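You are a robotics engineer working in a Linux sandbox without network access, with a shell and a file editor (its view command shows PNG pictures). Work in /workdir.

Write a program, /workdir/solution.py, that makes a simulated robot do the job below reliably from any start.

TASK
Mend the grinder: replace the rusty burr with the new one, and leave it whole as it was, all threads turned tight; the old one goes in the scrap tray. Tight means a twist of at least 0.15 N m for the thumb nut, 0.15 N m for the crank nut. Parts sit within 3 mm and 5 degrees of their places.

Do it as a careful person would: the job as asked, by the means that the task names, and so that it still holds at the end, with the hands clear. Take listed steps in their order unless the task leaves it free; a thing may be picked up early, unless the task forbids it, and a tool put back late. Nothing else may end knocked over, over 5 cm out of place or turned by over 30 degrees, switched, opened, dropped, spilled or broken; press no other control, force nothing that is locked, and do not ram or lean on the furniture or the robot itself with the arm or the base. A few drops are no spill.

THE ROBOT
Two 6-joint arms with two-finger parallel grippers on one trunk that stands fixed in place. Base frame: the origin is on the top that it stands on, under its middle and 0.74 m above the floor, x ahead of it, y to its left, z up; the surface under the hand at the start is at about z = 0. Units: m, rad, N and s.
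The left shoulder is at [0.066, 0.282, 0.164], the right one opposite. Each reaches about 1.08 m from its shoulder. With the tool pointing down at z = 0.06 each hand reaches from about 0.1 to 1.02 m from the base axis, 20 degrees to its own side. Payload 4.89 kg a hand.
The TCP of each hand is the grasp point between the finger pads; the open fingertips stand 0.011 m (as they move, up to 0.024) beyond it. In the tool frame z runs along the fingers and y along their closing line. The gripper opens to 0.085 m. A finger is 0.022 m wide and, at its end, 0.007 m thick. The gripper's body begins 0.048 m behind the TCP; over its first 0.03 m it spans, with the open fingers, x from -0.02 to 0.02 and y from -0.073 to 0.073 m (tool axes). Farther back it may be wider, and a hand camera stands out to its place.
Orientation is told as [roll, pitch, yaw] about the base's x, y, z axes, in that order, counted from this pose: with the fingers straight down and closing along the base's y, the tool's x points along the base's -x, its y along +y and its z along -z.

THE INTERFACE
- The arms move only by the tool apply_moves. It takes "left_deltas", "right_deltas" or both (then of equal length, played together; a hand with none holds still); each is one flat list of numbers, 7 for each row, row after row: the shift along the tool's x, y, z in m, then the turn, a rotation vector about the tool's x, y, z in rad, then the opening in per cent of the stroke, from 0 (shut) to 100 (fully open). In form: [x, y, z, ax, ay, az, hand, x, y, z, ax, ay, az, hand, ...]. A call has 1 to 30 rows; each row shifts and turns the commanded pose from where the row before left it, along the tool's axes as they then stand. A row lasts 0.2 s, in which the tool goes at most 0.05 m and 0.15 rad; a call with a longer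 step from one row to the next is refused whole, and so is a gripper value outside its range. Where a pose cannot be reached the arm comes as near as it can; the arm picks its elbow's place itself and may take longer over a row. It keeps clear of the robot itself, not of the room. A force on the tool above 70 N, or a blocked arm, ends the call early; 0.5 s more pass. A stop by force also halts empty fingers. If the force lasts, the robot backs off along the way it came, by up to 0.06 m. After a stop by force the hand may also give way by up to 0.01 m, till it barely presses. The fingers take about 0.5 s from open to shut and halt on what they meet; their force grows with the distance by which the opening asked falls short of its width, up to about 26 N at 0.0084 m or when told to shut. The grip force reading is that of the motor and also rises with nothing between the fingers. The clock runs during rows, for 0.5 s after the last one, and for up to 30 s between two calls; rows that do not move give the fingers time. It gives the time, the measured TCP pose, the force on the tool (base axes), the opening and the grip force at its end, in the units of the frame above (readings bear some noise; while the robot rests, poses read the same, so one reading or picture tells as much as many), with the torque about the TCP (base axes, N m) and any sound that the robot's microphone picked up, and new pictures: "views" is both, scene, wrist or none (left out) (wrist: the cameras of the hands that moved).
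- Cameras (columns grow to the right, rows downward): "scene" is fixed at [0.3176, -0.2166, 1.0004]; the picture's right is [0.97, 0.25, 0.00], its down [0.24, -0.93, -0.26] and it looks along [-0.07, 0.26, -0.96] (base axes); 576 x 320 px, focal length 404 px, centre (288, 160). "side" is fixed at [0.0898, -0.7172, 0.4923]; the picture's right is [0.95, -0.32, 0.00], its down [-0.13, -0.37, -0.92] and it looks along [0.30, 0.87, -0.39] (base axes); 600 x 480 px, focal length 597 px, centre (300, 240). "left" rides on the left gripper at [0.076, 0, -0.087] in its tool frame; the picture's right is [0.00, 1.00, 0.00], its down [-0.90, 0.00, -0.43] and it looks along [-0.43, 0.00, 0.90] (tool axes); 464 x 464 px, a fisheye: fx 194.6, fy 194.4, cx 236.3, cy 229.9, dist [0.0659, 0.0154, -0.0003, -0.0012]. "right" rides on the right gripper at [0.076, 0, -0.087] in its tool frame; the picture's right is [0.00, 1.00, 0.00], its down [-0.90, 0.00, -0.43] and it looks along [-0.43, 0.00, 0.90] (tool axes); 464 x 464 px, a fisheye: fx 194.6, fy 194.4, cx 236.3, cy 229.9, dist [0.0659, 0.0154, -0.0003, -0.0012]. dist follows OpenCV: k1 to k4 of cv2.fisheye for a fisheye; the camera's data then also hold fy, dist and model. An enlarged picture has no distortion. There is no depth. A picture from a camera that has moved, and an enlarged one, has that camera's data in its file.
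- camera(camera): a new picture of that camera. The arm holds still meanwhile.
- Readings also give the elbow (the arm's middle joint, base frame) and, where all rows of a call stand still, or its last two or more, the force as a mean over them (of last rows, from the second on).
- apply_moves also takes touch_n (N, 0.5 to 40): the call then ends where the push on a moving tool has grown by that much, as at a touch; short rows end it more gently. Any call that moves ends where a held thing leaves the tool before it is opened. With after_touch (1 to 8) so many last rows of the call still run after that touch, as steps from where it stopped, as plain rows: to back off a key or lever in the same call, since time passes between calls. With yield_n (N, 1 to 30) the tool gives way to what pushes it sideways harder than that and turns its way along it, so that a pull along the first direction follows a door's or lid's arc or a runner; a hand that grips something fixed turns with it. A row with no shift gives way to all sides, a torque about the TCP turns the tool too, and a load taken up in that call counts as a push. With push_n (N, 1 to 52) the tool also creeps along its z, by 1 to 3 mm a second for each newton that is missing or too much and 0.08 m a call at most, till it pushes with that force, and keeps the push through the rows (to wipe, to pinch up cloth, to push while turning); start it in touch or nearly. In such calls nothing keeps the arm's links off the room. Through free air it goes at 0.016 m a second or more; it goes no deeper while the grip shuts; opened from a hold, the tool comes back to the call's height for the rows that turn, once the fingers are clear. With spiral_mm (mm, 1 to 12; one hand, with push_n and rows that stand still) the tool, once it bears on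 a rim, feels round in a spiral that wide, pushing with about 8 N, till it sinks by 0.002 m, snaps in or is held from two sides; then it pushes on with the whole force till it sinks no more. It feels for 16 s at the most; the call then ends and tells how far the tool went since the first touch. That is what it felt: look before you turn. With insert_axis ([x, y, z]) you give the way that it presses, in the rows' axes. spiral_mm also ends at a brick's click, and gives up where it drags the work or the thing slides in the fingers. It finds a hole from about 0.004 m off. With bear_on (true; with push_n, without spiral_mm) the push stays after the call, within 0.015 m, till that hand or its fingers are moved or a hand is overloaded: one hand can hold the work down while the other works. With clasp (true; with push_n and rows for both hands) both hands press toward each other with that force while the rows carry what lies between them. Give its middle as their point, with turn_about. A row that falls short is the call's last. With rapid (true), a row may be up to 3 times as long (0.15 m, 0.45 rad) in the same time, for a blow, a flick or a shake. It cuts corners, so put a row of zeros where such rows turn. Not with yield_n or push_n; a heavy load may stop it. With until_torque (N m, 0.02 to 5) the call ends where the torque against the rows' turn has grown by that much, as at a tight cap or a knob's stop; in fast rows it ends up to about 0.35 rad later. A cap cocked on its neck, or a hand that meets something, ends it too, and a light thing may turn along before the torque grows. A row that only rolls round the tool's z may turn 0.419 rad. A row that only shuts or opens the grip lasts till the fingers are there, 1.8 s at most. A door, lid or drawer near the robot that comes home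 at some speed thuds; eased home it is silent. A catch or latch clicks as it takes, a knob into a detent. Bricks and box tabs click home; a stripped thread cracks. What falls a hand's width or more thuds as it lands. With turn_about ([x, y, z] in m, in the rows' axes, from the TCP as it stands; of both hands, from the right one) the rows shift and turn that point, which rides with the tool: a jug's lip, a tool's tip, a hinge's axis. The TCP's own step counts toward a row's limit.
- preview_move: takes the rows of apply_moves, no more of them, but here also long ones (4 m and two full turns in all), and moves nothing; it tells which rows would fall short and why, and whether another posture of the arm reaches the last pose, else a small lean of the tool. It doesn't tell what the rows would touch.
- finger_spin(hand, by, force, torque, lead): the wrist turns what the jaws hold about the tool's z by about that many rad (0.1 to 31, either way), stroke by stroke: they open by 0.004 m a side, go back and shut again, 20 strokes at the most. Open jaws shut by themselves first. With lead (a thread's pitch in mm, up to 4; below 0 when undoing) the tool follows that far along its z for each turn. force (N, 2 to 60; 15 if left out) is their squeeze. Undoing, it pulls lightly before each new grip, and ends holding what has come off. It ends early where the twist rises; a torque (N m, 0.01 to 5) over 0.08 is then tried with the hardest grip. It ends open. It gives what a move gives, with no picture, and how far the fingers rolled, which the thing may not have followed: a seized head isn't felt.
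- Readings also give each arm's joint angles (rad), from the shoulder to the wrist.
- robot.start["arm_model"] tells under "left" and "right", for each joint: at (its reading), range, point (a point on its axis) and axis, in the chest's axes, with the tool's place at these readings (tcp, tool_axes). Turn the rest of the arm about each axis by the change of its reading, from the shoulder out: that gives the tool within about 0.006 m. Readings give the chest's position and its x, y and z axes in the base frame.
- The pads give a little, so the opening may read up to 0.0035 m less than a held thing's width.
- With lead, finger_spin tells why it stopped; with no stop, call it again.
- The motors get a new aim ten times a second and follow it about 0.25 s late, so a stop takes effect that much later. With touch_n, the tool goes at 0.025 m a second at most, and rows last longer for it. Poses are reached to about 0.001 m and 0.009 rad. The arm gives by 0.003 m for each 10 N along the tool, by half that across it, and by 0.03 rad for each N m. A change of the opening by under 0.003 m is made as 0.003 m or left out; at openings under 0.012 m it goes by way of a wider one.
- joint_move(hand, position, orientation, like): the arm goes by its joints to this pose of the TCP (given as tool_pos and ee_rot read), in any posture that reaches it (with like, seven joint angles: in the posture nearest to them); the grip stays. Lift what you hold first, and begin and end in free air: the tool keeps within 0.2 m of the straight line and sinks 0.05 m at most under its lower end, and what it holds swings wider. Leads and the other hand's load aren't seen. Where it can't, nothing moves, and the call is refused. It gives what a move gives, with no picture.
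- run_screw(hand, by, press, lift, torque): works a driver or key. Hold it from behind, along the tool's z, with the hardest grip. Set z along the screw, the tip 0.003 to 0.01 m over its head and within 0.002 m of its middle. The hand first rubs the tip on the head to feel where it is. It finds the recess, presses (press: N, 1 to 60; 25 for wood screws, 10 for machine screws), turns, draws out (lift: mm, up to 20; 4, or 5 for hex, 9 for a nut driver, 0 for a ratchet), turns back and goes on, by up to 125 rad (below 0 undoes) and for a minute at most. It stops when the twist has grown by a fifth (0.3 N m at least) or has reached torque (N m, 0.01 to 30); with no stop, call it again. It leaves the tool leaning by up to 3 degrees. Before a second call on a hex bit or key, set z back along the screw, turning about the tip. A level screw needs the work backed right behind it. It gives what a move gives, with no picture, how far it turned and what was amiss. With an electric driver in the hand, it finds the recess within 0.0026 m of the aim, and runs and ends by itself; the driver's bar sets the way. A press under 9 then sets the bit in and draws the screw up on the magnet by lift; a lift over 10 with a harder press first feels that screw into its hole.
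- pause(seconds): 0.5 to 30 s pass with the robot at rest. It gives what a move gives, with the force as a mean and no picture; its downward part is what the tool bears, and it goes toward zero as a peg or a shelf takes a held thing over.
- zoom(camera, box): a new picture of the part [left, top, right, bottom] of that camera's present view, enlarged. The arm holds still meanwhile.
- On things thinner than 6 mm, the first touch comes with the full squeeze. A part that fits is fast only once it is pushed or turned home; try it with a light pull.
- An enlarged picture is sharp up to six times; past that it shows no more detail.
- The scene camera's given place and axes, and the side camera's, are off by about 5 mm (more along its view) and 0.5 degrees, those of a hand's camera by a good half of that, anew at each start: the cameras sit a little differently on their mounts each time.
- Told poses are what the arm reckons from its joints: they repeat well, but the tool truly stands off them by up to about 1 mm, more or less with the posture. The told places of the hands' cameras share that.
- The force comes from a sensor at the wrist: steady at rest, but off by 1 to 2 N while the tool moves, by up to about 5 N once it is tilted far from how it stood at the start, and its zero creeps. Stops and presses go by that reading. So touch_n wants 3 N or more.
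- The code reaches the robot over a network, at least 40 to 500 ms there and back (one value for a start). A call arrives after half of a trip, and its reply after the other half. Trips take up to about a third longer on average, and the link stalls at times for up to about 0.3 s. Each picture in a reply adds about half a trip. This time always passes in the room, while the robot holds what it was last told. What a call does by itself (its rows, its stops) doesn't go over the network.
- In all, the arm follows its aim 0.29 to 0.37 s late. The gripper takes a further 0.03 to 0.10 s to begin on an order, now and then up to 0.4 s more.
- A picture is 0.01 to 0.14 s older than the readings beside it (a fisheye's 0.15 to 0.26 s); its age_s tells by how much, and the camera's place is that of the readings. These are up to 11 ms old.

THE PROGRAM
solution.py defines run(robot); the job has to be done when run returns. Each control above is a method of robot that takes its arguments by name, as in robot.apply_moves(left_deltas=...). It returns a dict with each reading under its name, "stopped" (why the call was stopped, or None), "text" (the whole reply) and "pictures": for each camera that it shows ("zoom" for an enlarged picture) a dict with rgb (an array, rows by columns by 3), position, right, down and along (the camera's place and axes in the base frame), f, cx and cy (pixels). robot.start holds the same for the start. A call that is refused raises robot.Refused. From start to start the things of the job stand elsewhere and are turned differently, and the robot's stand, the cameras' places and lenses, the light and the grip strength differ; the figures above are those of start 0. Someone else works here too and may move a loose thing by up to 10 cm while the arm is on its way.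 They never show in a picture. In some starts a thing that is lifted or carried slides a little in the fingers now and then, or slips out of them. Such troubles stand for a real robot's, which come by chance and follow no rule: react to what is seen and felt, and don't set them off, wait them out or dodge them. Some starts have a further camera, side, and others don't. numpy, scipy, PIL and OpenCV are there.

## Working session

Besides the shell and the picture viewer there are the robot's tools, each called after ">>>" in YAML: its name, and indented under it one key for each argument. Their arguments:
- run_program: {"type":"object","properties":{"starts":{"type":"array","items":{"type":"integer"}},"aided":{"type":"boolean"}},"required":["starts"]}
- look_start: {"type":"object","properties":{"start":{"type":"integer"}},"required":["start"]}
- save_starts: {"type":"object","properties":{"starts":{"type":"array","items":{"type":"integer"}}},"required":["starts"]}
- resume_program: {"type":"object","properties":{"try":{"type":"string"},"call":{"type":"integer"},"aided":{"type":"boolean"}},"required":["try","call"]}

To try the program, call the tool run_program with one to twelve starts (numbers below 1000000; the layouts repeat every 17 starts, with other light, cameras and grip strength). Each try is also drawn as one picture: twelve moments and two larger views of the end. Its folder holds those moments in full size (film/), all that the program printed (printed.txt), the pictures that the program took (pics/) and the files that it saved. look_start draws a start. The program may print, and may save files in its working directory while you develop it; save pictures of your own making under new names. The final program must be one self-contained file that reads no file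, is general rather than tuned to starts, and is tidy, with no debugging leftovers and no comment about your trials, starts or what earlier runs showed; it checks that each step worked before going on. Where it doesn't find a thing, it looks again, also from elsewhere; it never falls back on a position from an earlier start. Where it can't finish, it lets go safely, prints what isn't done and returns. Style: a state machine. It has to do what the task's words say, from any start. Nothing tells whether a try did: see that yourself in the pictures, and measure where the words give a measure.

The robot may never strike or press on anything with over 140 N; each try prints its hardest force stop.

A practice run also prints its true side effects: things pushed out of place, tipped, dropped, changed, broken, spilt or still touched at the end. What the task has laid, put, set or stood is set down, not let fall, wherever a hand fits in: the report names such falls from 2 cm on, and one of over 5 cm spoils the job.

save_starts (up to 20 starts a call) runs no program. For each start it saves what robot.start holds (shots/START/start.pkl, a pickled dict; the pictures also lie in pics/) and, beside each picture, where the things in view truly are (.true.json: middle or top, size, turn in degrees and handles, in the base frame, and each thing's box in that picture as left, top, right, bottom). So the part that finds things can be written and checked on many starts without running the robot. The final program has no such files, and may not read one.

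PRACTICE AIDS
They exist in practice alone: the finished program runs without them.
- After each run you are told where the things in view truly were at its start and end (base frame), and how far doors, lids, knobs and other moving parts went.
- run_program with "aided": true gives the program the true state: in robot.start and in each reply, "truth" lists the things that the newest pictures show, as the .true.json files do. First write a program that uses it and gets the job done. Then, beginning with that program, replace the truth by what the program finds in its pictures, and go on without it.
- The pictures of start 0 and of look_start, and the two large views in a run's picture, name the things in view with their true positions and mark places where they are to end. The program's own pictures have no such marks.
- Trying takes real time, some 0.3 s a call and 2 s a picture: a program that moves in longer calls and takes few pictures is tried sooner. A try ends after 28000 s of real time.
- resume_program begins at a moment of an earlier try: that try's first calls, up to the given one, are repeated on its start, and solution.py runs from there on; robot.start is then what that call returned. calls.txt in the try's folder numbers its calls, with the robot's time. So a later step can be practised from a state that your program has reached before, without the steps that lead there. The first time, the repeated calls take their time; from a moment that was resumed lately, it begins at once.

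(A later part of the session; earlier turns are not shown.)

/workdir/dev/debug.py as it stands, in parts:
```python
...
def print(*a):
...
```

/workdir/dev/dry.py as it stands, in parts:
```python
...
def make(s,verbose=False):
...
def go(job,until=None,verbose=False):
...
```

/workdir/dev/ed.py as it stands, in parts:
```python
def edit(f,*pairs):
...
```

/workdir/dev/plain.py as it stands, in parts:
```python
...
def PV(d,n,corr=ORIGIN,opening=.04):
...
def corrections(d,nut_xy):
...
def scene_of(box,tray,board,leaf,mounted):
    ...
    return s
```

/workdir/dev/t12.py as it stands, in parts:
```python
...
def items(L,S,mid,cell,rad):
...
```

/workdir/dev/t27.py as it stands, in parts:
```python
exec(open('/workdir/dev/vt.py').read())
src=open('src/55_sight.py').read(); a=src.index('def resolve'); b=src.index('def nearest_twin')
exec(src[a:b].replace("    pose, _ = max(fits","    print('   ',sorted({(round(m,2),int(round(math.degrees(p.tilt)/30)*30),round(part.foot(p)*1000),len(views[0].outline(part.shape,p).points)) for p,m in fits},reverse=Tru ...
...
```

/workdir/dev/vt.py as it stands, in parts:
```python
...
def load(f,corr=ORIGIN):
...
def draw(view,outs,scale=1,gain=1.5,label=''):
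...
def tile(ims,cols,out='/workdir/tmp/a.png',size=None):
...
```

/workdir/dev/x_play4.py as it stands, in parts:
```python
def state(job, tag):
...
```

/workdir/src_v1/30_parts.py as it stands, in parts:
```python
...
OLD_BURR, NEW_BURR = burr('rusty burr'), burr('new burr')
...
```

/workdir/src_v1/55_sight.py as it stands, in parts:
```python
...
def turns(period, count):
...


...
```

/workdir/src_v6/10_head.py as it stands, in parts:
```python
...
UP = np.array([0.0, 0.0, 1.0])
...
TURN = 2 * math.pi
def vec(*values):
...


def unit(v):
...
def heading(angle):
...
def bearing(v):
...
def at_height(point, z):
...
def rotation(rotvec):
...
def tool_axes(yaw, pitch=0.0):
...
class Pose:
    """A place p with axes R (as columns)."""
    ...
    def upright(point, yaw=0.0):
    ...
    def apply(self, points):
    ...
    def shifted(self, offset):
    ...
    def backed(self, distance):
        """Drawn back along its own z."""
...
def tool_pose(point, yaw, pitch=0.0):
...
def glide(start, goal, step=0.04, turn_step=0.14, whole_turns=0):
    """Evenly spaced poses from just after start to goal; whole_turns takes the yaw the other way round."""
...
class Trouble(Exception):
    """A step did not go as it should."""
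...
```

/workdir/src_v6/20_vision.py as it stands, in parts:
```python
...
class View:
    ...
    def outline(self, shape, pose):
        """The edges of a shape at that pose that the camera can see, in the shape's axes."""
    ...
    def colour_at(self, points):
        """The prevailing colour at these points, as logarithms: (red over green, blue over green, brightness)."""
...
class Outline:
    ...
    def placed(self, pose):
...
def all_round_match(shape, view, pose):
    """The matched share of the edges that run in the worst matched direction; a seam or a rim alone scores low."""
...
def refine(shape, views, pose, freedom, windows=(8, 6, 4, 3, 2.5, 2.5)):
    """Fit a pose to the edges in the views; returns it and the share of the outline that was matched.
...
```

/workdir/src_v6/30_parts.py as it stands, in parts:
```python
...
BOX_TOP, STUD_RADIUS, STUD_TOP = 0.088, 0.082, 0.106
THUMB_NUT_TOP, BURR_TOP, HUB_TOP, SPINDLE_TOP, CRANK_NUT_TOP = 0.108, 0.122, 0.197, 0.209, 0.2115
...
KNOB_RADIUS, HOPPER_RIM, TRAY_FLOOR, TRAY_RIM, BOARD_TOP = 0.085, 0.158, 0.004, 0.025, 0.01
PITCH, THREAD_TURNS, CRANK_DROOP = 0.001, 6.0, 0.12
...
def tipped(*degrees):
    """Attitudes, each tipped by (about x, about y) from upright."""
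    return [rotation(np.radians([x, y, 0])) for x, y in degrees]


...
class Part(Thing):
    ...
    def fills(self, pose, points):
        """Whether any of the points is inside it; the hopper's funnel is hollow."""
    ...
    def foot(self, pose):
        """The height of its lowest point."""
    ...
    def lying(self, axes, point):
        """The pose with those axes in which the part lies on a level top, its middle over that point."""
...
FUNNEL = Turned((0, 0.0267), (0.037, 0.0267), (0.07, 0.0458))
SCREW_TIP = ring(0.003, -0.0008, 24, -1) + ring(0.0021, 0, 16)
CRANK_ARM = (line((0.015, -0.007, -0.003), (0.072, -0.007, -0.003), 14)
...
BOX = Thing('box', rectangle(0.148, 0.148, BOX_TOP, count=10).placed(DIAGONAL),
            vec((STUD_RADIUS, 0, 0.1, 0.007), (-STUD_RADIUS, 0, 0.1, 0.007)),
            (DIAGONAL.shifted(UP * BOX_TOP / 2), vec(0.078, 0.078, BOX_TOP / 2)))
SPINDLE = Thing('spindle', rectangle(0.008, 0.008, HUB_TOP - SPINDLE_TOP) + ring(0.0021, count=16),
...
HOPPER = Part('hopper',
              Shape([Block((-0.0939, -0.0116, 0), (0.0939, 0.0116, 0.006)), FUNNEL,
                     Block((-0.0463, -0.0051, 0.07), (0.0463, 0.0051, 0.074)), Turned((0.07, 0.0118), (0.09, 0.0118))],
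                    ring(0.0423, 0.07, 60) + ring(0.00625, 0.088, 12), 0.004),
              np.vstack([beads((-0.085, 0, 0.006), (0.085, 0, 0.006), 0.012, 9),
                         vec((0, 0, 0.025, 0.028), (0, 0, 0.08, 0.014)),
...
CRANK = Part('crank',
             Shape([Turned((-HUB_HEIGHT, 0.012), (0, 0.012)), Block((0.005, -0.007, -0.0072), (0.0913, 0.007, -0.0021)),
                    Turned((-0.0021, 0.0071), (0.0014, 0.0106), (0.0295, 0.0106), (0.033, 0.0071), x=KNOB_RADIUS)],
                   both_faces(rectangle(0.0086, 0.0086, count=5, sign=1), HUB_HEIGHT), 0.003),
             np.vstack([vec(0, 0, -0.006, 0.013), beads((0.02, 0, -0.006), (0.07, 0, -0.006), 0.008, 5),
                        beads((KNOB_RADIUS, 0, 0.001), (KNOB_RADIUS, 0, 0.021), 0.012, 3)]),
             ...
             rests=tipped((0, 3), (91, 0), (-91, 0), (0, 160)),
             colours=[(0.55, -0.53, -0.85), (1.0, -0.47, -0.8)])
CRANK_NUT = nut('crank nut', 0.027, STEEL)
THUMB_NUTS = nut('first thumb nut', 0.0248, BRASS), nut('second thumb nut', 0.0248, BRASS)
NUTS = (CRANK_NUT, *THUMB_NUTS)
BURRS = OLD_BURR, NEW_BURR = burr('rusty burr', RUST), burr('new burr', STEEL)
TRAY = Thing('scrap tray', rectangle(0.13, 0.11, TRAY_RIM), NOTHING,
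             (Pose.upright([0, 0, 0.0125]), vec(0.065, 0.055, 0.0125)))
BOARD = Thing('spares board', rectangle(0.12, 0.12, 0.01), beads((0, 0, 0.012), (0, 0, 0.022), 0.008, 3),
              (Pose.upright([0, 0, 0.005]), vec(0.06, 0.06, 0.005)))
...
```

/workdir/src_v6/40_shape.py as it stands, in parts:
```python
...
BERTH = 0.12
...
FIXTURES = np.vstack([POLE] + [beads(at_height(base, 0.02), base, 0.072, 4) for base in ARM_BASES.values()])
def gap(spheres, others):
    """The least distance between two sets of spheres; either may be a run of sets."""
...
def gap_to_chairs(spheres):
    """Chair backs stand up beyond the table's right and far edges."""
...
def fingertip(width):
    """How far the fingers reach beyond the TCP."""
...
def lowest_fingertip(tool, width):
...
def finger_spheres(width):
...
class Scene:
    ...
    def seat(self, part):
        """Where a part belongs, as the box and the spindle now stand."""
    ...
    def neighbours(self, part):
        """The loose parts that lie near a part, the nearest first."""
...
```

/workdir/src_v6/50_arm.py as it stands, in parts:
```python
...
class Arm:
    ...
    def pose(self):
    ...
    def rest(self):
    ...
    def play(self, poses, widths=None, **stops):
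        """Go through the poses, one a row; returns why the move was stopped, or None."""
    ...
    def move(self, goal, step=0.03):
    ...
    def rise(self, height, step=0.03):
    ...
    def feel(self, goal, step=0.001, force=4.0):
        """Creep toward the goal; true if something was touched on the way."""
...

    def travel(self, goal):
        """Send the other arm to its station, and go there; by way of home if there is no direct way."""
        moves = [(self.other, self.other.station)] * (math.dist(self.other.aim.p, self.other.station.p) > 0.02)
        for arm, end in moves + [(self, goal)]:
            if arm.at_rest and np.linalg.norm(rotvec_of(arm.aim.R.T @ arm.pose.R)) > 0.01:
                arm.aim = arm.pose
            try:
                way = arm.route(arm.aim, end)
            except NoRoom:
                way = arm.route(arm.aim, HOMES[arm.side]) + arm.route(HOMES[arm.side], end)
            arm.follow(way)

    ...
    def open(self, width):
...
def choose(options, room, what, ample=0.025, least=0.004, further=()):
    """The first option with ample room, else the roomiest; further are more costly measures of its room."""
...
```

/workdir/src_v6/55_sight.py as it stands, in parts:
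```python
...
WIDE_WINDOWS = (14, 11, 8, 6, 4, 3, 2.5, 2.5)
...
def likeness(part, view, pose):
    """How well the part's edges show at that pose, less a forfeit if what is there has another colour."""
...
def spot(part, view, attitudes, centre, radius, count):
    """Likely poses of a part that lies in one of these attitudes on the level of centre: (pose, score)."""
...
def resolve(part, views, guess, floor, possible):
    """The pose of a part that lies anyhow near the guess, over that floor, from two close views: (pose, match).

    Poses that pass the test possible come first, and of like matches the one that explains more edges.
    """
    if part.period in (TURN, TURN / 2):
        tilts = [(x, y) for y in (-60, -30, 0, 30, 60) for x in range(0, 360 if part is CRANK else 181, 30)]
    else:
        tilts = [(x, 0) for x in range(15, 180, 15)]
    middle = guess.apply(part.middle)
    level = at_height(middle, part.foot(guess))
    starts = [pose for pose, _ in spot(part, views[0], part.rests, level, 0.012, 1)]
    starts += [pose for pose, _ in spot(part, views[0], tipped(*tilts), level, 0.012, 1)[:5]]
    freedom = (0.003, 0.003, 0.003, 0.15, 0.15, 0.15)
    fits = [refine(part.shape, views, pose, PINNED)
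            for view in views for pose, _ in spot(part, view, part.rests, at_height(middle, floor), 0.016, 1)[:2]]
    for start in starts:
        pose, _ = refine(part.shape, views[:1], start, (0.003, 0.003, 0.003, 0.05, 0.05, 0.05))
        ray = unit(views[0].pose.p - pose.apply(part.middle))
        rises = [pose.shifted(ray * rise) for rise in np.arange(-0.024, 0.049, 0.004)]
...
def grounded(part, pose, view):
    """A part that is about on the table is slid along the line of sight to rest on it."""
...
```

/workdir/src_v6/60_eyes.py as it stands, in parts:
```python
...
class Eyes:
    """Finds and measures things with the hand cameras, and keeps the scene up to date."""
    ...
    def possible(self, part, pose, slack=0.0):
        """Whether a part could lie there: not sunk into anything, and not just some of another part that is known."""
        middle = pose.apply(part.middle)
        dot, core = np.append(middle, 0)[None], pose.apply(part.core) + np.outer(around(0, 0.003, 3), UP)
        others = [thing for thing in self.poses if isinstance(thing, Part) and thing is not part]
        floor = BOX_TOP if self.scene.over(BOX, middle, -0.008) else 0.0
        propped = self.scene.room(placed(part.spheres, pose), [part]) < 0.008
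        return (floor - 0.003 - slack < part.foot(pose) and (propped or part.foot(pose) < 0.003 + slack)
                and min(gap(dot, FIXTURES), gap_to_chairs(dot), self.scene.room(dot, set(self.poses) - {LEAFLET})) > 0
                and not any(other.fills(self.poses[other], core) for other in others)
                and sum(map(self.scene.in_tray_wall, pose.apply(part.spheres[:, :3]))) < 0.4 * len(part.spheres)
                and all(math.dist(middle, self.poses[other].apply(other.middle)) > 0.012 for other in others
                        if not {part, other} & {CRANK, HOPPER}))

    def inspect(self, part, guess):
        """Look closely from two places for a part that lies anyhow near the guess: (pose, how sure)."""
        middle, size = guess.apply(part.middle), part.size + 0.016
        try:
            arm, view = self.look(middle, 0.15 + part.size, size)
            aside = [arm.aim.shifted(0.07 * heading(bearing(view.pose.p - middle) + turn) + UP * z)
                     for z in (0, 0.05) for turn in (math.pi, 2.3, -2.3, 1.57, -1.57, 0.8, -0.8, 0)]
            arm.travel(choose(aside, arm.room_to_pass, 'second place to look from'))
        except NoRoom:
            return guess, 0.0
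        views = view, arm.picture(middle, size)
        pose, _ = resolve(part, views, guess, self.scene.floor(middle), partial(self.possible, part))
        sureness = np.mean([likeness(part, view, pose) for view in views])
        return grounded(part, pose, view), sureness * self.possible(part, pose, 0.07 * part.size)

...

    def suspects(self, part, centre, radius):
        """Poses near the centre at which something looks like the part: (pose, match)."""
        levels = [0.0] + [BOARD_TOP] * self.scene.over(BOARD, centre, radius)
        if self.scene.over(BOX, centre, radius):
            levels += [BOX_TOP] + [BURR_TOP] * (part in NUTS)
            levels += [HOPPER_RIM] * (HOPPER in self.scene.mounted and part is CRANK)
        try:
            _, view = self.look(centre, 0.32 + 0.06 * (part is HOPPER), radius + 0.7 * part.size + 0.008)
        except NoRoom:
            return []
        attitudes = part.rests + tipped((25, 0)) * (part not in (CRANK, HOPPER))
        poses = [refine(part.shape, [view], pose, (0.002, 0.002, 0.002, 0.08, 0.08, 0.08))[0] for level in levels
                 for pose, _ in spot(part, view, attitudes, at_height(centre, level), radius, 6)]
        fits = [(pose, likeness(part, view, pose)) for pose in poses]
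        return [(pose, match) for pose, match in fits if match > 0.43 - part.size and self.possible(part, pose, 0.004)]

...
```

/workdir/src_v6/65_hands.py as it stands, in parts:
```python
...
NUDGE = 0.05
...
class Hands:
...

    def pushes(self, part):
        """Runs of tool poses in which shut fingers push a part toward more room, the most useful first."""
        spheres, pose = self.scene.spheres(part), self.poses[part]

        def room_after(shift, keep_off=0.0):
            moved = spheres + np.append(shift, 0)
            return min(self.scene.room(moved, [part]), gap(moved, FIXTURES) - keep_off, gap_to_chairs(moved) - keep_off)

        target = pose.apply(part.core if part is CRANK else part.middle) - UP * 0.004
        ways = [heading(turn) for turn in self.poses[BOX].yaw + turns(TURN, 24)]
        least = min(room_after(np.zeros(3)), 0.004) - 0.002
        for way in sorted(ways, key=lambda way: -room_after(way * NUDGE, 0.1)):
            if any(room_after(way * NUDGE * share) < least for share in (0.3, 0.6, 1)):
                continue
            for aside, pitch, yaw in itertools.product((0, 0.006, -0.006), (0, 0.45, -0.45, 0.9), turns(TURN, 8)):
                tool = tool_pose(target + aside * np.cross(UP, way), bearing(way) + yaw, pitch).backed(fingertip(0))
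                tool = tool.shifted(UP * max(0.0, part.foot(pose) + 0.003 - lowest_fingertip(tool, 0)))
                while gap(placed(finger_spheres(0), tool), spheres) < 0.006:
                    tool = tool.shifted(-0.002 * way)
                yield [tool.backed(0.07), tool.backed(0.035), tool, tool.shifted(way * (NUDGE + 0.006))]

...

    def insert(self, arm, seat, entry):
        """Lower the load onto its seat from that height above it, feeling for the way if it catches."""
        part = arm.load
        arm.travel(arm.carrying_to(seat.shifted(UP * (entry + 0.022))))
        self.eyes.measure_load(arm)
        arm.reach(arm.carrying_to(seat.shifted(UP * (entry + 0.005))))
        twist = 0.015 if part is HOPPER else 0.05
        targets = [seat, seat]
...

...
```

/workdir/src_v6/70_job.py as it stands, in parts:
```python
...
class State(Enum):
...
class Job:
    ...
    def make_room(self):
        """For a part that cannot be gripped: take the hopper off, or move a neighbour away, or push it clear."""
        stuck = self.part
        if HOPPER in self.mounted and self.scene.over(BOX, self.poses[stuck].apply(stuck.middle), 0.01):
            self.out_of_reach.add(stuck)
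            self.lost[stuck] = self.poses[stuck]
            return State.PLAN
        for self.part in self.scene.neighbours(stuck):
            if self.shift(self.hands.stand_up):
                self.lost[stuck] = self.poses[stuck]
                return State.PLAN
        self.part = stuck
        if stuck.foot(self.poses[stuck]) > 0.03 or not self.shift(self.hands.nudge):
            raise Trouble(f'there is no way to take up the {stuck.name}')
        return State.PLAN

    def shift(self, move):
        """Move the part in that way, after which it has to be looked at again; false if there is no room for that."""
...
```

View /workdir/tmp/a.png

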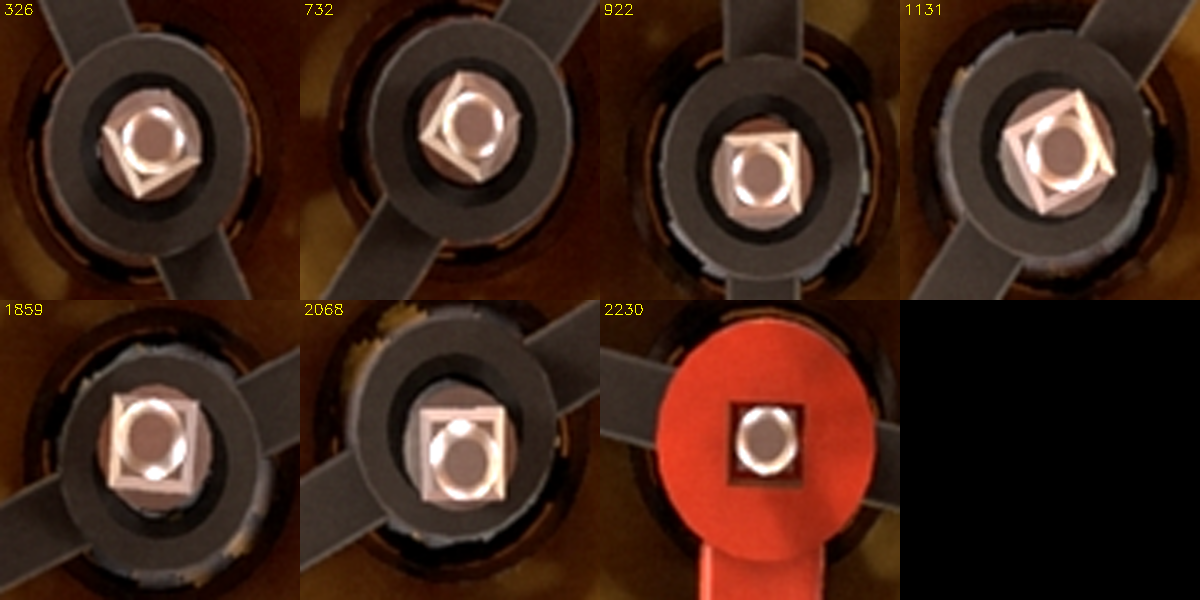

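```bash
cd /workdir; cat > tmp/e.py <<'EOF'
exec(open('dev/ed.py').read())
edit('src/30_parts.py',('''    """Attitudes, each tipped by (about x, about y) from upright."""
    return [rotation(np.radians([x, y, 0])) for x, y in degrees]''','''    """Attitudes, each tipped from upright by (about x, then about y)."""
    return [Rotation.from_euler('xy', angles, degrees=True).as_matrix() for angles in degrees]'''))
edit('src/55_sight.py',("for y in (-60, -30, 0, 30, 60) for x in range(0, 360 if part is CRANK else 181, 30)]","for y in (-50, -25, 0, 25, 50) for x in range(0, 360 if part is CRANK else 181, 30)]"))
EOF
python3 tmp/e.py; cat > dev/t42.py <<'EOF'
exec(open('/workdir/dev/plain.py').read())
import time
d='runs/038_start319'; C=corrections(d,(.373,.021)); part=CRANK; pickle.dump({k:(c.p,c.R) for k,c in C.items()},open('tmp/c319.pkl','wb'))
s=scene_of((.372,.021,-150+180),(.337,-.209,-108),(.36,.239,-98),None,[OLD_BURR,HOPPER,*THUMB_NUTS]); E=Eyes(s,[]); ims=[]
V=[PV(d,n,C['left']) for n in (234,237,244,247)]
print([v.pose.p for v in V])
A=tipped(*[(x,y) for y in (35,50,65) for x in range(0,360,90)])
F=spot(part,V[0],A,vec(.42,-.03,BOX_TOP),.05,2)
G=sorted([refine(part.shape,V,p,(.003,.003,.003,.15,.15,.15),WIDE_WINDOWS) for p,_ in F[:8]],key=lambda x:-x[1])
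for p,m in G[:3]: print(m,p.apply(part.middle),Rotation.from_matrix(p.R).as_euler('xyz',degrees=True),part.foot(p),[round(likeness(part,v,p),2) for v in V],[round(all_round_match(part.shape,v,p),2) for v in V],E.possible(part,p,.004))
p=G[0][0]; pickle.dump((p.p,p.R),open('tmp/k319.pkl','wb')); print([v.colour_at(p.apply(0.4 * part.middle + 0.6 * part.shape.points[::3])) for v in V])
tile([draw(v,[v.outline(part.shape,p).placed(p)]) for v in V],4,size=380)
EOF
OMP_NUM_THREADS=1 python3 dev/t42.py
```

```text
[array([ 0.3962, -0.011 ,  0.4241]), array([ 0.4184, -0.0772,  0.4243]), array([ 0.3714, -0.04  ,  0.3886]), array([ 0.4046, -0.1013,  0.3882])]
0.7207533196747388 [ 0.4128 -0.0401  0.1382] [-17.9682  66.3805 -74.7287] 0.08533458051547377 [np.float64(0.63), np.float64(0.64), np.float64(0.69), np.float64(0.73)] [0.63, 0.67, 0.69, 0.73] True
0.3811208570264008 [ 0.4062 -0.031   0.1304] [-176.7229   36.4668  -72.2739] 0.0824434179725592 [np.float64(0.26), np.float64(0.19), np.float64(0.29), np.float64(0.23)] [0.26, 0.22, 0.29, 0.23] True
0.35905994482369025 [0.3697 0.0112 0.1399] [-97.4215  63.9588  74.8112] 0.08938283588394136 [np.float64(0.32), np.float64(0.1), np.float64(0.1), np.float64(0.16)] [0.41, 0.25, 0.25, 0.31] False
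[array([ 0.9705, -0.4418, -0.4889], dtype=float32), array([ 0.935 , -0.3848, -0.3087], dtype=float32), array([ 0.9001, -0.4352, -0.4494], dtype=float32), array([ 0.9106, -0.3819, -0.4055], dtype=float32)]
```

View /workdir/tmp/a.png

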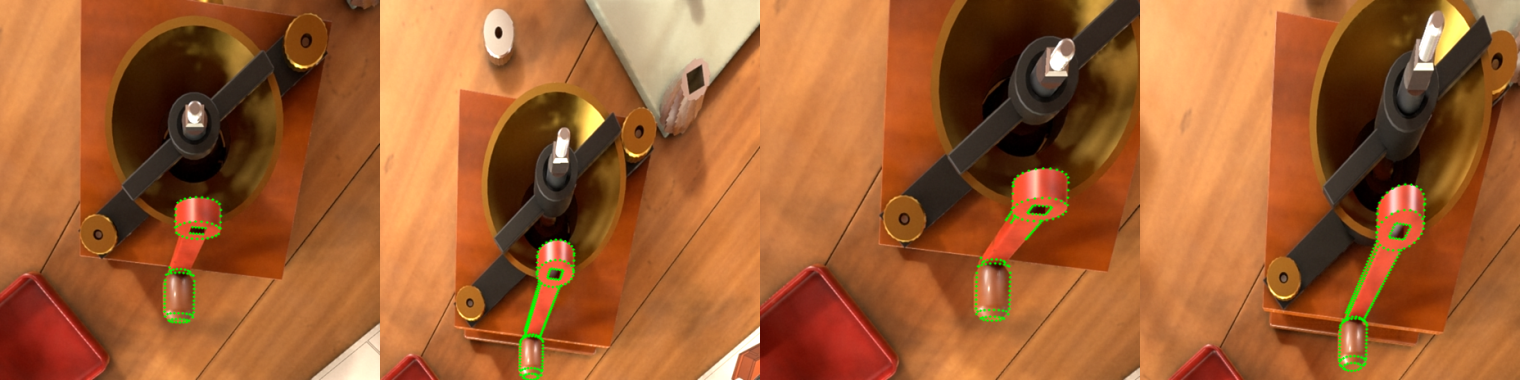

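```bash
cd /workdir && python3 - <<'EOF'
import json,glob
for f in glob.glob('shots/12/pics/*scene.true.json'):
    for t in json.load(open(f))['things']:
        if 'box' in t['name']: print(t)
EOF
cat dev/dry.py; sed -n 1,60p src/10_head.py | grep -n "TOP\|HEIGHT"; grep -n "def tool_axes\|def tool_pose\|def swing\|def glide\|def backed" -A7 src/10_head.py
```

```text
{'name': 'grinder box', 'centre': [0.211, 0.129, 0.053], 'size': [0.156, 0.156, 0.106], 'yaw': -73.0, 'tilt': 0, 'foot_top_z': [0.0, 0.106], 'box': [273, 190, 339, 249]}
{'name': 'grounds box', 'centre': [0.187, 0.122, 0.035], 'size': [0.096, 0.141, 0.042], 'yaw': -73.0, 'tilt': 0, 'foot_top_z': [0.014, 0.056], 'box': [325, 222, 334, 241]}
"""planner dry run: ideal robot, eyes replaced by a known world"""
exec(open('/workdir/dev/vt.py').read())
import time, traceback
class Fake:
    class Refused(Exception): pass
    def __init__(self,s):
        self.start=pickle.load(open(f'/workdir/shots/{s}/start.pkl','rb')); self.r=dict(self.start); self.calls=0; self.rows=0; self.job=None; self.r['stopped']=None
    def pose(self,h): return Pose(vec(*self.r[h+'_tool_pos']),Rotation.from_euler('xyz',self.r[h+'_ee_rot']).as_matrix()@TOOL_DOWN)
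    def apply_moves(self,left_deltas=None,right_deltas=None,**k):
        h='left' if left_deltas else 'right'; D=np.reshape(left_deltas or right_deltas,(-1,7)); p=self.pose(h); self.calls+=1; self.rows+=len(D)
        arm=self.job.arms[h=='right']
        for d in D:
            roll=np.abs(d[3:5]).max()<1e-4 and np.abs(d[:2]).max()<1e-4
            if np.linalg.norm(d[:3])>.05 or np.linalg.norm(d[3:6])>(.419 if roll else .15): raise RuntimeError(('row too long',d))
            p=p@Pose(d[:3],rotation(d[3:6]))
        self.r[h+'_tool_pos']=list(p.p); self.r[h+'_ee_rot']=list(Rotation.from_matrix(p.R@TOOL_DOWN).as_euler('xyz'))
        w=D[-1,6]/100*.085; self.r[h+"_opening"]=w if w>0 else arm.span
        self.r['stopped']='torque' if 'until_torque' in k and self.job.scene.turns[self.job.part]>6.1 else None
        self.r[h+'_torque']=[0,0,.3*(w==0 and self.job.scene.turns.get(self.job.part,0)>6)]
        return dict(self.r)
    empty=False
    def pause(self,**k): self.calls+=1; self.r['stopped']=None; return dict(self.r)
    def camera(self,camera): self.calls+=1; return dict(self.r)
    def zoom(self,camera,box): self.calls+=1; return dict(self.r,pictures=dict(zoom=self.start['pictures'][camera]))
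def world(s):
    T=pickle.load(open('/workdir/dev/truth.pkl','rb'))[s]; W={}
    g=lambda n,dy=0: Pose.upright(at_height(T[n]['centre'],0),math.radians(T[n]['yaw']+dy))
    W[BOX]=g('grinder box',45); W[TRAY]=g('scrap tray'); W[BOARD]=g('spares board')
    return T,W
LEAF={}
def make(s,verbose=False):
    rb=Fake(s); job=Job(rb); rb.job=job; e=job.eyes; T,W=world(s); P=job.poses
    W[LEAFLET]=Pose(*pickle.load(open('/workdir/dev/leaf.pkl','rb'))[s])
    job.T=T; job.true={}
    def scan(things):
        for arm in e.arms[::-1]: arm.travel(LOOKOUTS[0][arm.side])
        return {t:W[t] for t in things}
    e.scan=scan
    def locate(thing,arm=None): e.look(at_height(P[thing].p,e.outline(thing).points[0,2]),.29,.115,arm)
    e.locate=locate
    st=dict(first=True)
    def locate_crank(arm):
        locate(BOX,arm)
        if st['first']: e.point_crank(math.radians(T['grinder crank']['yaw'])); st['first']=False
    e.locate_crank=locate_crank
    sw=job.hands.swing_crank
    def swing_crank(yaw): sw(yaw); e.point_crank(yaw)
    job.hands.swing_crank=swing_crank
    e.locate_spindle=lambda arm:(locate(BOX,arm),e.look(P[SPINDLE].p,.15,.02,arm))
    def locate_screw(arm,n): seat=job.scene.seat(n); arm.look_down(at_height(seat.p,STUD_TOP if n in THUMB_NUTS else SPINDLE_TOP),.15,.02); return seat
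    e.locate_screw=locate_screw
    def calibrate(arm):
        n=Pose.upright(P[CRANK_NUT].p); ne=arm.neutral_yaw(n.p)
        for turn,o in CALIBRATION_VIEWS: arm.travel(tool_pose(n.spun(ne+turn).apply(o),ne+turn))
    e.calibrate=calibrate
    e.sight=lambda *a,**k:None; e.measure_load=lambda *a:None
    b=T['burr']; job.true[NEW_BURR]=NEW_BURR.lying(rotation(UP*math.radians(b['yaw'])),at_height(b['centre'],.01))
    if b['tilt']>3:
        out=unit(at_height(vec(*b['centre'])-W[BOARD].p,0)); l=W[BOARD].R.T@out; i=int(abs(l[1])>abs(l[0])); out=W[BOARD].R[:,i]*np.sign(l[i]); t=math.radians(b['tilt'])
        job.true[NEW_BURR]=NEW_BURR.lying(swing(UP,UP*math.cos(t)+out*math.sin(t))@rotation(UP*math.radians(b['yaw'])),at_height(b['centre'],0))
    ins=e.inspect
    def inspect(part,guess):
        global resolve,all_round_match
        tr=job.true.pop(part,None) or guess
        resolve=lambda *a:(tr,1.0); all_round_match=lambda *a:1.0
        r=ins(part,tr)
        if not r[1]: print('   inspect false',part.name,e.possible(part,tr))
        return tr,1.0
    e.inspect=inspect
    e.hunt=lambda part,last:(e.look(at_height(last.p,0),.32,.1),e.confirm(part,last))[1]
    nd,ps=job.hands.nudge,job.hands.pushes; last={}
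    def pushes(part):
        for r in ps(part): last['way']=unit(r[-1].p-r[-2].p); yield r
    def nudge(part):
        nd(part); job.true[part]=p=P[part].shifted(last['way']*NUDGE*.9)
        if part is CRANK and p.tilt>2.5: job.true[part]=part.lying(rotation(UP*p.yaw)@part.rests[1],at_height(p.apply(part.middle),0))
    job.hands.pushes=pushes; job.hands.nudge=nudge
    return job
def go(job,until=None,verbose=False):
    while job.state is not State.DONE and not (until and until(job)):
        t=time.process_time(); st,part=job.state,job.part; job.step(); t=time.process_time()-t
        if verbose and st is not State.PLAN or t>12: print('  ',st.name,part and part.name,'%.0fs'%t,part in job.poses and (job.poses[part].p.round(3),round(job.poses[part].tilt,2)),flush=True)
if __name__=='__main__':
    for s in map(int,sys.argv[1].split(',')):
        t=time.time(); print('start',s,flush=True); job=make(s)
        try: go(job,verbose=len(sys.argv)>2)
        except Exception: traceback.print_exc()
        print('  calls',job.link.robot.calls,'rows',job.link.robot.rows,'troubles',len(job.troubles),'%.0fs'%(time.time()-t),[(k[0].side[0],k[1].name[0],round(v[1],2)) for k,v in job.hands.sectors.items()],flush=True)
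70:def swing(a, b):
71-    """The shortest rotation that takes direction a to direction b."""
72-    axis = np.cross(a, b)
73-    if np.linalg.norm(axis) < 1e-9:
74-        axis = np.cross(a, vec(0.6, 0.8, 0.1))
75-    return rotation(unit(axis) * math.acos(np.clip(a @ b, -1, 1)))
76-
77-
78:def tool_axes(yaw, pitch=0.0):
79-    return Rotation.from_euler('xyz', [0, pitch, yaw]).as_matrix() @ TOOL_DOWN
80-
81-
82-@dataclass(frozen=True)
83-class Pose:
84-    """A place p with axes R (as columns)."""
85-    p: np.ndarray
--
104:    def backed(self, distance):
105-        """Drawn back along its own z."""
106-        return self.shifted(-distance * self.axis)
107-
108-    def spun(self, angle):
109-        """Turned about its own z."""
110-        return self @ Pose.upright([0, 0, 0], angle)
111-
--
128:def tool_pose(point, yaw, pitch=0.0):
129-    return Pose(np.array(point, float), tool_axes(yaw, pitch))
130-
131-
132-def tool_yaw(pose):
133-    return bearing(pose.R[:, 1]) - math.pi / 2
134-
135-
136:def glide(start, goal, step=0.04, turn_step=0.14, whole_turns=0):
137-    """Evenly spaced poses from just after start to goal; whole_turns takes the yaw the other way round."""
138-    yaw = wrap(tool_yaw(goal) - tool_yaw(start)) + whole_turns * TURN
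139-    lean = rotvec_of(rotation(-UP * yaw) @ goal.R @ start.R.T)
140-    shift = goal.p - start.p
141-    count = max(1, math.ceil(np.linalg.norm(shift) / step - 1e-6),
142-                math.ceil(math.hypot(abs(yaw) + abs(lean[2]), np.linalg.norm(lean[:2])) / turn_step))
143-    shares = np.arange(1, count + 1)[:, None] / count
```

```bash
cd /workdir && cat > tmp/e.py <<'EOF'
exec(open('dev/ed.py').read())
edit('src/30_parts.py',
("""            vec((STUD_RADIUS, 0, 0.1, 0.007), (-STUD_RADIUS, 0, 0.1, 0.007)),
""","""            np.vstack([STUD_AND_DRAWER_KNOB, STUD_AND_DRAWER_KNOB * [-1, -1, 1, 1]]),
"""),
("SCREW_TIP = ","STUD_AND_DRAWER_KNOB = vec((STUD_RADIUS, 0, 0.1, 0.007), (0.0615, 0.0615, 0.035, 0.012))\nSCREW_TIP = "),
("(1.0, -0.47, -0.8)","(0.97, -0.47, -0.65)"))
edit('src/55_sight.py',
("""        tilts = [(x, y) for y in (-50, -25, 0, 25, 50) for x in range(0, 360 if part is CRANK else 181, 30)]
""","""        tilts = [(x, y) for y in range(-66, 67, 22) for x in range(0, 360 if part is CRANK else 181, 30)]
"""),
("    starts = [pose for pose, _ in spot(part, views[0], part.rests, level, 0.012, 1)]","    starts = [guess] + [pose for pose, _ in spot(part, views[0], part.rests, level, 0.012, 1)]"))
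edit('src/60_eyes.py',
("and not any(other.fills(self.poses[other], core) for other in others)","and (part is HOPPER or not any(other.fills(self.poses[other], core) for other in others))"),
("""        return grounded(part, pose, view), sureness * self""","""        if part is CRANK and self.scene.over(TRAY, pose.apply(part.middle), 0.012):
            sureness -= 0.12    # the tray's rim is as red and as straight as the crank
        return grounded(part, pose, view), sureness * self"""),
('''    def suspects(self, part, centre, radius):
        """Poses near the centre at which something looks like the part: (pose, match)."""
        levels = [0.0] + [BOARD_TOP] * self.scene.over(BOARD, centre, radius)
        if self.scene.over(BOX, centre, radius):
            levels += [BOX_TOP] + [BURR_TOP] * (part in NUTS)
            levels += [HOPPER_RIM] * (HOPPER in self.scene.mounted and part is CRANK)
''','''    def ways_to_lie(self, part, centre, radius):
        """On which levels, and how, a part may lie near the centre: (height, attitudes)."""
        attitudes = part.rests + tipped((25, 0)) * (part not in (CRANK, HOPPER))
        ways = [(0.0, attitudes)] + [(BOARD_TOP, attitudes)] * self.scene.over(BOARD, centre, radius)
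        if self.scene.over(BOX, centre, radius):
            ways += [(BOX_TOP, attitudes)] + [(BURR_TOP, attitudes)] * (part in NUTS)
            if part is CRANK and HOPPER in self.scene.mounted:
                leaning = tipped(*itertools.product(range(0, 360, 90), (-60, 60)))
                ways += [(HOPPER_RIM, attitudes), (BOX_TOP + 0.005, leaning)]
        return ways

    def suspects(self, part, centre, radius):
        """Poses near the centre at which something looks like the part: (pose, match)."""
'''),
("""        attitudes = part.rests + tipped((25, 0)) * (part not in (CRANK, HOPPER))
        poses = [refine(part.shape, [view], pose, (0.002, 0.002, 0.002, 0.08, 0.08, 0.08))[0] for level in levels
""","""        poses = [refine(part.shape, [view], pose, (0.002, 0.002, 0.002, 0.08, 0.08, 0.08))[0]
                 for level, attitudes in self.ways_to_lie(part, centre, radius)
"""))
s=open('src/65_hands.py').read(); a=s.index('    def pushes(self, part):'); b=s.index('    def insert(self, arm, seat, entry):')
s=s[:a]+'''    def ways_out(self, part):
        """The directions in which a part can slide, those toward the most room first."""
        def room_after(shift, keep_off=0.0):
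            moved = self.scene.spheres(part) + np.append(shift, 0)
            return min(self.scene.room(moved, [part]), gap(moved, FIXTURES) - keep_off, gap_to_chairs(moved) - keep_off)

        least = min(room_after(np.zeros(3)), 0.004) - 0.002
        ways = [way for way in map(heading, self.poses[BOX].yaw + turns(TURN, 24))
                if all(room_after(way * NUDGE * share) >= least for share in (0.3, 0.6, 1))]
        return sorted(ways, key=lambda way: -room_after(way * NUDGE, 0.05))

    def pushes(self, part):
        """Runs of tool poses in which shut fingers push a part toward more room."""
        spheres, pose = self.scene.spheres(part), self.poses[part]
        target = pose.apply(part.core if part is CRANK else part.middle) - UP * 0.004
        for way in self.ways_out(part):
            for aside, pitch, yaw in itertools.product((0, 0.006, -0.006), (0, 0.45, -0.45, 0.9), turns(TURN, 8)):
                tool = tool_pose(target + aside * np.cross(UP, way), bearing(way) + yaw, pitch).backed(fingertip(0))
                tool = tool.shifted(UP * max(0.0, part.foot(pose) + 0.003 - lowest_fingertip(tool, 0)))
                while gap(placed(finger_spheres(0), tool), spheres) < 0.006:
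                    tool = tool.shifted(-0.002 * way)
                yield [tool.backed(0.07), tool.backed(0.035), tool, tool.shifted(way * (NUDGE + 0.006))]

    def drags(self, part):
        """Runs of tool poses in which shut fingers bear on a part from above and draw it toward more room."""
        target = self.poses[part].apply(part.core if part is CRANK else part.middle)
        tools = []
        for lean, side, yaw in itertools.product((0.1, 0.25, 0.45, 0.7), turns(TURN, 8), turns(TURN, 16)):
            tool = Pose(target, rotation(heading(side) * lean) @ tool_axes(yaw)).backed(fingertip(0))
            tool = tool.shifted(UP * (target[2] + 0.003 - lowest_fingertip(tool, 0)))
            if any(arm.room([tool], 0.0, [part]) > 0.004 for arm in self.arms):
                tools.append(tool)
        for way, tool in itertools.product(self.ways_out(part), tools):
            over = tool.shifted(UP * 0.025)
            yield [over.backed(0.06), over, tool, tool.shifted(way * NUDGE)]

    def start_run(self, part, runs):
        """Choose an arm and a run to slide a part with, and go to its beginning with the fingers shut."""
        def room(option):
            arm, run = option
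            return min(arm.room(run[:2], 0.0), arm.room(glide(*run[1:3], 0.012) + glide(*run[2:], 0.02), 0.0, [part]))

        arm, run = choose(((arm, run) for run in runs for arm in self.arms), room, f'way to slide the {part.name}', 0.008)
        arm.open(0.0)
        arm.travel(run[0])
        return arm, run

    def push(self, part):
        """Push a part that cannot be gripped a little way over the table."""
        arm, (*_, behind, end) = self.start_run(part, self.pushes(part))
        if arm.feel(behind, step=0.005, force=6):
            raise Trouble(f'the fingers met something at the {part.name}')
        arm.feel(end, step=0.004, force=10)
        self.poses[part] = self.poses[part].shifted(0.9 * at_height(arm.aim.p - behind.p, 0))
        arm.move(arm.aim.shifted(0.006 * unit(behind.p - end.p)))
        arm.feel(arm.aim.backed(0.07), step=0.005, force=10)

    def drag(self, part):
        """Draw a part out of a corner in which the fingers cannot get behind it."""
        arm, (_, over, on, end) = self.start_run(part, self.drags(part))
        if arm.feel(over, step=0.005, force=6) or not arm.feel(on.shifted(-UP * 0.006)):
            raise Trouble(f'the fingers do not come to bear on the {part.name}')
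        arm.wipe(end.p - on.p)
        self.poses[part] = self.poses[part].shifted(end.p - on.p)
        arm.rise(0.02, 0.005)
        arm.feel(arm.aim.backed(0.06), step=0.005, force=10)

'''+s[b:]
open('src/65_hands.py','w').write(s)
edit('src/50_arm.py',('''    def travel(self, goal):''','''    def wipe(self, shift):
        """Slide by that much, keeping a light push on what the fingers bear on."""
        self.play(glide(self.aim, self.aim.shifted(shift), 0.0025), push_n=6)
        self.rest()
        self.aim = self.pose

    def travel(self, goal):'''))
edit('src/70_job.py',
("or move a neighbour away, or push it clear.","or move a neighbour away, or slide it clear."),
("""        stuck = self.part
        if HOPPER in self.mounted and self.scene.over(BOX, self.poses[stuck].apply(stuck.middle), 0.01):
            self.out_of_reach.add(stuck)
            self.lost[stuck] = self.poses[stuck]
            return State.PLAN
        for self.part in self.scene.neighbours(stuck):
            if self.shift(self.hands.stand_up):
                self.lost[stuck] = self.poses[stuck]
                return State.PLAN
        self.part = stuck
        if stuck.foot(self.poses[stuck]) > 0.03 or not self.shift(self.hands.nudge):
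            raise Trouble(f'there is no way to take up the {stuck.name}')
        return State.PLAN
""","""        stuck, pose = self.part, self.poses[self.part]
        on_table = stuck.foot(pose) < 0.03
        for self.part in self.scene.neighbours(stuck) * (on_table or HOPPER not in self.mounted):
            if self.shift(self.hands.stand_up):
                self.lost[stuck] = pose
                return State.PLAN
        self.part = stuck
        if on_table and (self.shift(self.hands.push) or self.shift(self.hands.drag)):
            return State.PLAN
        if HOPPER not in self.mounted or not self.scene.over(BOX, pose.p, BERTH):
            raise Trouble(f'there is no way to take up the {stuck.name}')
        self.out_of_reach.add(stuck)
        self.lost[stuck] = pose
        return State.PLAN
"""),
("take the hopper off, or move a neighbour away, or slide it clear.","move a neighbour away, or slide it clear, or take the hopper off."))
d=open('dev/dry.py').read(); a=d.index('    nd,ps=job.hands.nudge'); b=d.index('    return job\ndef go')
d=d[:a]+'''    def slid(f):
        def g(part):
            f(part); job.true[part]=p=P[part]; job.slides=getattr(job,'slides','')+f.__name__[0]
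            if part is CRANK and p.tilt>2.5: job.true[part]=part.lying(rotation(UP*p.yaw)@part.rests[1],at_height(p.apply(part.middle),0))
        return g
    job.hands.push=slid(job.hands.push); job.hands.drag=slid(job.hands.drag)
'''+d[b:]
d=d.replace("global resolve,all_round_match","global resolve,likeness").replace("all_round_match=lambda","likeness=lambda")
open('dev/dry.py','w').write(d)
EOF
python3 tmp/e.py; cat > dev/mc2.py <<'EOF'
"""slips right at the grinder: the part lands by the box's wall. usage mc2.py seed count [v] | named cases"""
import sys; A=sys.argv; sys.argv=['x']; exec(open('/workdir/dev/dry.py').read().split("if __name__")[0])
import io,contextlib
PARTS=[CRANK_NUT,CRANK,THUMB_NUTS[0],THUMB_NUTS[1],THUMB_NUTS[0],THUMB_NUTS[1],OLD_BURR,NEW_BURR]
def trial(seed,verbose=False,fixed=None):
    rng=np.random.default_rng(seed); s=int(rng.integers(17)); part=PARTS[rng.integers(8)]; nth=0 if part in BURRS else int(rng.integers(2))
    if fixed: s,part,nth,fpose=fixed
    job=make(s); st=dict(n=0,info=None,log=[]); sd,ins=job.hands.set_down,job.hands.insert
    def free(pose):
        pts=pose.apply(part.shape.points)[::3]; pts=np.column_stack([pts,np.zeros(len(pts))])
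        return job.scene.room(pts,[part])>-.0005 and gap(pts,FIXTURES)>-.005
    def drop(arm,to):
        if arm.load is not part: return
        st['n']+=1
        if st['n']!=nth+1: st['done']=st['info'] and job.state not in (State.STAND_UP,State.MAKE_ROOM); return
        rests=list(part.rests)+tipped((39,0))*(part in NUTS); c=job.poses[BOX].p
        b=bearing(job.scene.seat(part).p-c)+rng.normal(0,.5) if part in THUMB_NUTS else rng.uniform(0,TURN)
        pose=part.lying(rotation(UP*rng.uniform(0,TURN))@rests[rng.integers(len(rests))],c+heading(b)*.08)
        while not free(pose): pose=pose.shifted(heading(b)*.002)
        far=pose.shifted(heading(b)*.03*rng.random()**2); pose=far if free(far) else pose
        if fixed: pose=fpose(job)
        job.true[part]=pose; st['info']='%s %d at %s tilt %.0f'%(part.name[-9:],nth,pose.apply(part.middle).round(3),math.degrees(pose.tilt)); arm.load=None
        raise Trouble('dropped')
    job.hands.set_down=lambda arm,pose:(drop(arm,pose),sd(arm,pose))[1]
    job.hands.insert=lambda arm,seat,e:(drop(arm,seat),ins(arm,seat,e))[1]
    out=io.StringIO(); t=time.time()
    def until(job):
        if job.state in (State.STAND_UP,State.MAKE_ROOM): st['log'].append(job.state.name[0])
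        return st.get('done') and not fixed or len(job.troubles)>3
    with contextlib.redirect_stdout(sys.stdout if verbose else out):
        try: go(job,until,verbose=verbose)
        except Exception: print(traceback.format_exc())
    L=out.getvalue().split('\n'); ok='The grinder is mended.' in L or st.get('done')
    print(seed,'L%d'%s,'OK ' if ok else 'BAD',st['info'],''.join(st['log']),getattr(job,'slides',''),'tr',len(job.troubles),'%.0fs'%(time.time()-t),'FALSE' if 'inspect false' in out.getvalue() else '','' if ok and len(job.troubles)<2 else list(dict.fromkeys(l[:70] for l in L[1:] if l and 'Not done' not in l and l[0]!=' '))[:3] if 'Traceback' not in out.getvalue() else L[-6:],flush=True)
    return job
PK=lambda f:(lambda job:Pose(*pickle.load(open(f,'rb'))))
if __name__=='__main__':
    if A[1]=='318': trial(0,True,(12,THUMB_NUTS[1],0,PK('tmp/n318.pkl')))
    elif A[1]=='319': trial(0,True,(13,CRANK,0,PK('tmp/k319.pkl')))
    elif A[1]=='seat':
        for k,p in enumerate([HOPPER,CRANK,CRANK_NUT,*THUMB_NUTS,*BURRS]):
            for nth in range(1+(p not in BURRS)): trial(k,False,(1+k+nth,p,nth,lambda job:job.scene.seat(p).shifted(UP*PITCH*THREAD_TURNS*(p in NUTS))))
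    else:
        for seed in (map(int,A[1].split(',')) if ',' in A[1] else range(int(A[1]),int(A[1])+int(A[2]))): trial(seed,A[-1]=='v')
EOF
export OMP_NUM_THREADS=1; (python3 dev/mc2.py seat > tmp/seat.txt 2>&1 &); timeout 250 python3 dev/mc2.py 318 | cut -c1-150;  timeout 200 python3 dev/mc2.py 319 | cut -c1-150 | head -16; cat tmp/seat.txt
```

```text
   SURVEY None 0s False
   CALIBRATE None 0s False
   FIND_NEW_BURR None 0s False
   UNDO_CRANK_NUT crank nut 1s (array([0.35 , 0.2  , 0.014]), 0.0)
   LIFT_OFF crank 1s (array([0.392, 0.138, 0.012]), 0.0)
   UNDO_THUMB_NUT first thumb nut 1s (array([ 0.225, -0.025,  0.014]), 0.0)
UNDO_THUMB_NUT: dropped
   UNDO_THUMB_NUT second thumb nut 1s (array([0.139, 0.167, 0.141]), 0.0)
   RECOVER second thumb nut 0s False
   SEARCH second thumb nut 0s (array([0.11 , 0.126, 0.015]), 0.68)
   STAND_UP second thumb nut 0s (array([0.11 , 0.126, 0.015]), 0.68)
Traceback (most recent call last):
  File "/workdir/dev/mc2.py", line 31, in trial
    try: go(job,until,verbose=verbose)
         ~~^^^^^^^^^^^^^^^^^^^^^^^^^^^
  File "<string>", line 80, in go
  File "/workdir/src/70_job.py", line 60, in step
    self.state = getattr(self, self.state.name.lower())()
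                 ~~~~~~~~~~~~~~~~~~~~~~~~~~~~~~~~~~~~~~^^
  File "/workdir/src/70_job.py", line 338, in make_room
    for self.part in self.scene.neighbours(stuck) * (on_table or HOPPER not in self.mounted):
                     ~~~~~~~~~~~~~~~~~~~~~~~~~~~~~^~~~~~~~~~~~~~~~~~~~~~~~~~~~~~~~~~~~~~~~~~
TypeError: can't multiply sequence by non-int of type 'numpy.bool'

0 L12 BAD thumb nut 0 at [0.114 0.124 0.01 ] tilt 39 SM  tr 1 6s  []
   SURVEY None 0s False
   CALIBRATE None 0s False
   FIND_NEW_BURR None 0s False
   UNDO_CRANK_NUT crank nut 1s (array([0.25 , 0.125, 0.014]), 0.0)
LIFT_OFF: dropped
   LIFT_OFF crank 0s (array([0.373, 0.021, 0.241]), 0.12)
   RECOVER crank 0s False
   SEARCH crank 0s (array([ 0.403, -0.016,  0.172]), 1.18)
   STAND_UP crank 0s False
   SEARCH crank 0s (array([ 0.452, -0.135,  0.012]), 0.0)
   UNDO_THUMB_NUT first thumb nut 1s (array([ 0.25 , -0.075,  0.014]), 0.0)
   UNDO_THUMB_NUT second thumb nut 1s (array([0.5  , 0.1  , 0.014]), 0.0)
   LIFT_OFF hopper 1s (array([0.175, 0.075, 0.   ]), 0.0)
   SCRAP_OLD_BURR rusty burr 0s (array([ 0.337, -0.209,  0.034]), 0.0)
   PUT_ON new burr 0s (array([0.373, 0.021, 0.12 ]), 0.0)
   PUT_ON hopper 0s (array([0.373, 0.021, 0.086]), 0.0)
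0 L1 OK  hopper 0 at [0.257 0.024 0.133] tilt 0   tr 1 9s  
```

```bash
cd /workdir && sed -i 's/on_table = stuck.foot(pose) < 0.03/on_table = bool(stuck.foot(pose) < 0.03)/' src/70_job.py; export OMP_NUM_THREADS=1; timeout 250 python3 dev/mc2.py 318 | cut -c1-150 | tail -n +10; sleep 45; cat tmp/seat.txt
```

```text
   SEARCH second thumb nut 0s (array([0.11 , 0.126, 0.015]), 0.68)
   STAND_UP second thumb nut 0s (array([0.11 , 0.126, 0.015]), 0.68)
MAKE_ROOM: the fingers do not come to bear on the second thumb nut
   MAKE_ROOM second thumb nut 5s (array([0.11 , 0.126, 0.015]), 0.68)
   RECOVER second thumb nut 0s False
   SEARCH second thumb nut 0s (array([0.11 , 0.126, 0.015]), 0.68)
   STAND_UP second thumb nut 0s (array([0.11 , 0.126, 0.015]), 0.68)
MAKE_ROOM: the fingers do not come to bear on the second thumb nut
   MAKE_ROOM second thumb nut 5s (array([0.11 , 0.126, 0.015]), 0.68)
   RECOVER second thumb nut 0s False
   SEARCH second thumb nut 0s (array([0.11 , 0.126, 0.015]), 0.68)
   STAND_UP second thumb nut 0s (array([0.11 , 0.126, 0.015]), 0.68)
MAKE_ROOM: the fingers do not come to bear on the second thumb nut
   MAKE_ROOM second thumb nut 5s (array([0.11 , 0.126, 0.015]), 0.68)
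0 L12 BAD thumb nut 0 at [0.114 0.124 0.01 ] tilt 39 SMSMSM  tr 4 21s  []
0 L1 OK  hopper 0 at [0.257 0.024 0.133] tilt 0   tr 1 9s  
0 L2 OK  hopper 1 at [0.39  0.055 0.133] tilt 0   tr 1 7s  
1 L2 OK  crank 0 at [0.414 0.021 0.208] tilt 0   tr 1 7s  
1 L3 OK  crank 1 at [ 0.278 -0.055  0.208] tilt 0   tr 1 7s  
2 L3 OK  crank nut 0 at [ 0.254 -0.021  0.21 ] tilt 0   tr 1 7s  
2 L4 OK  crank nut 1 at [0.176 0.062 0.21 ] tilt 0   tr 1 7s  
3 L4 OK  thumb nut 0 at [0.231 0.001 0.107] tilt 0   tr 1 7s  
3 L5 OK  thumb nut 1 at [0.466 0.139 0.107] tilt 0   tr 1 6s  
4 L5 OK  thumb nut 0 at [0.302 0.157 0.107] tilt 0   tr 1 7s  
4 L6 OK  thumb nut 1 at [0.331 0.141 0.107] tilt 0   tr 1 6s  
5 L6 OK  usty burr 0 at [0.354 0.062 0.107] tilt 0   tr 1 6s  
6 L7 OK  new burr 0 at [0.302 0.062 0.107] tilt 0   tr 1 6s  
```

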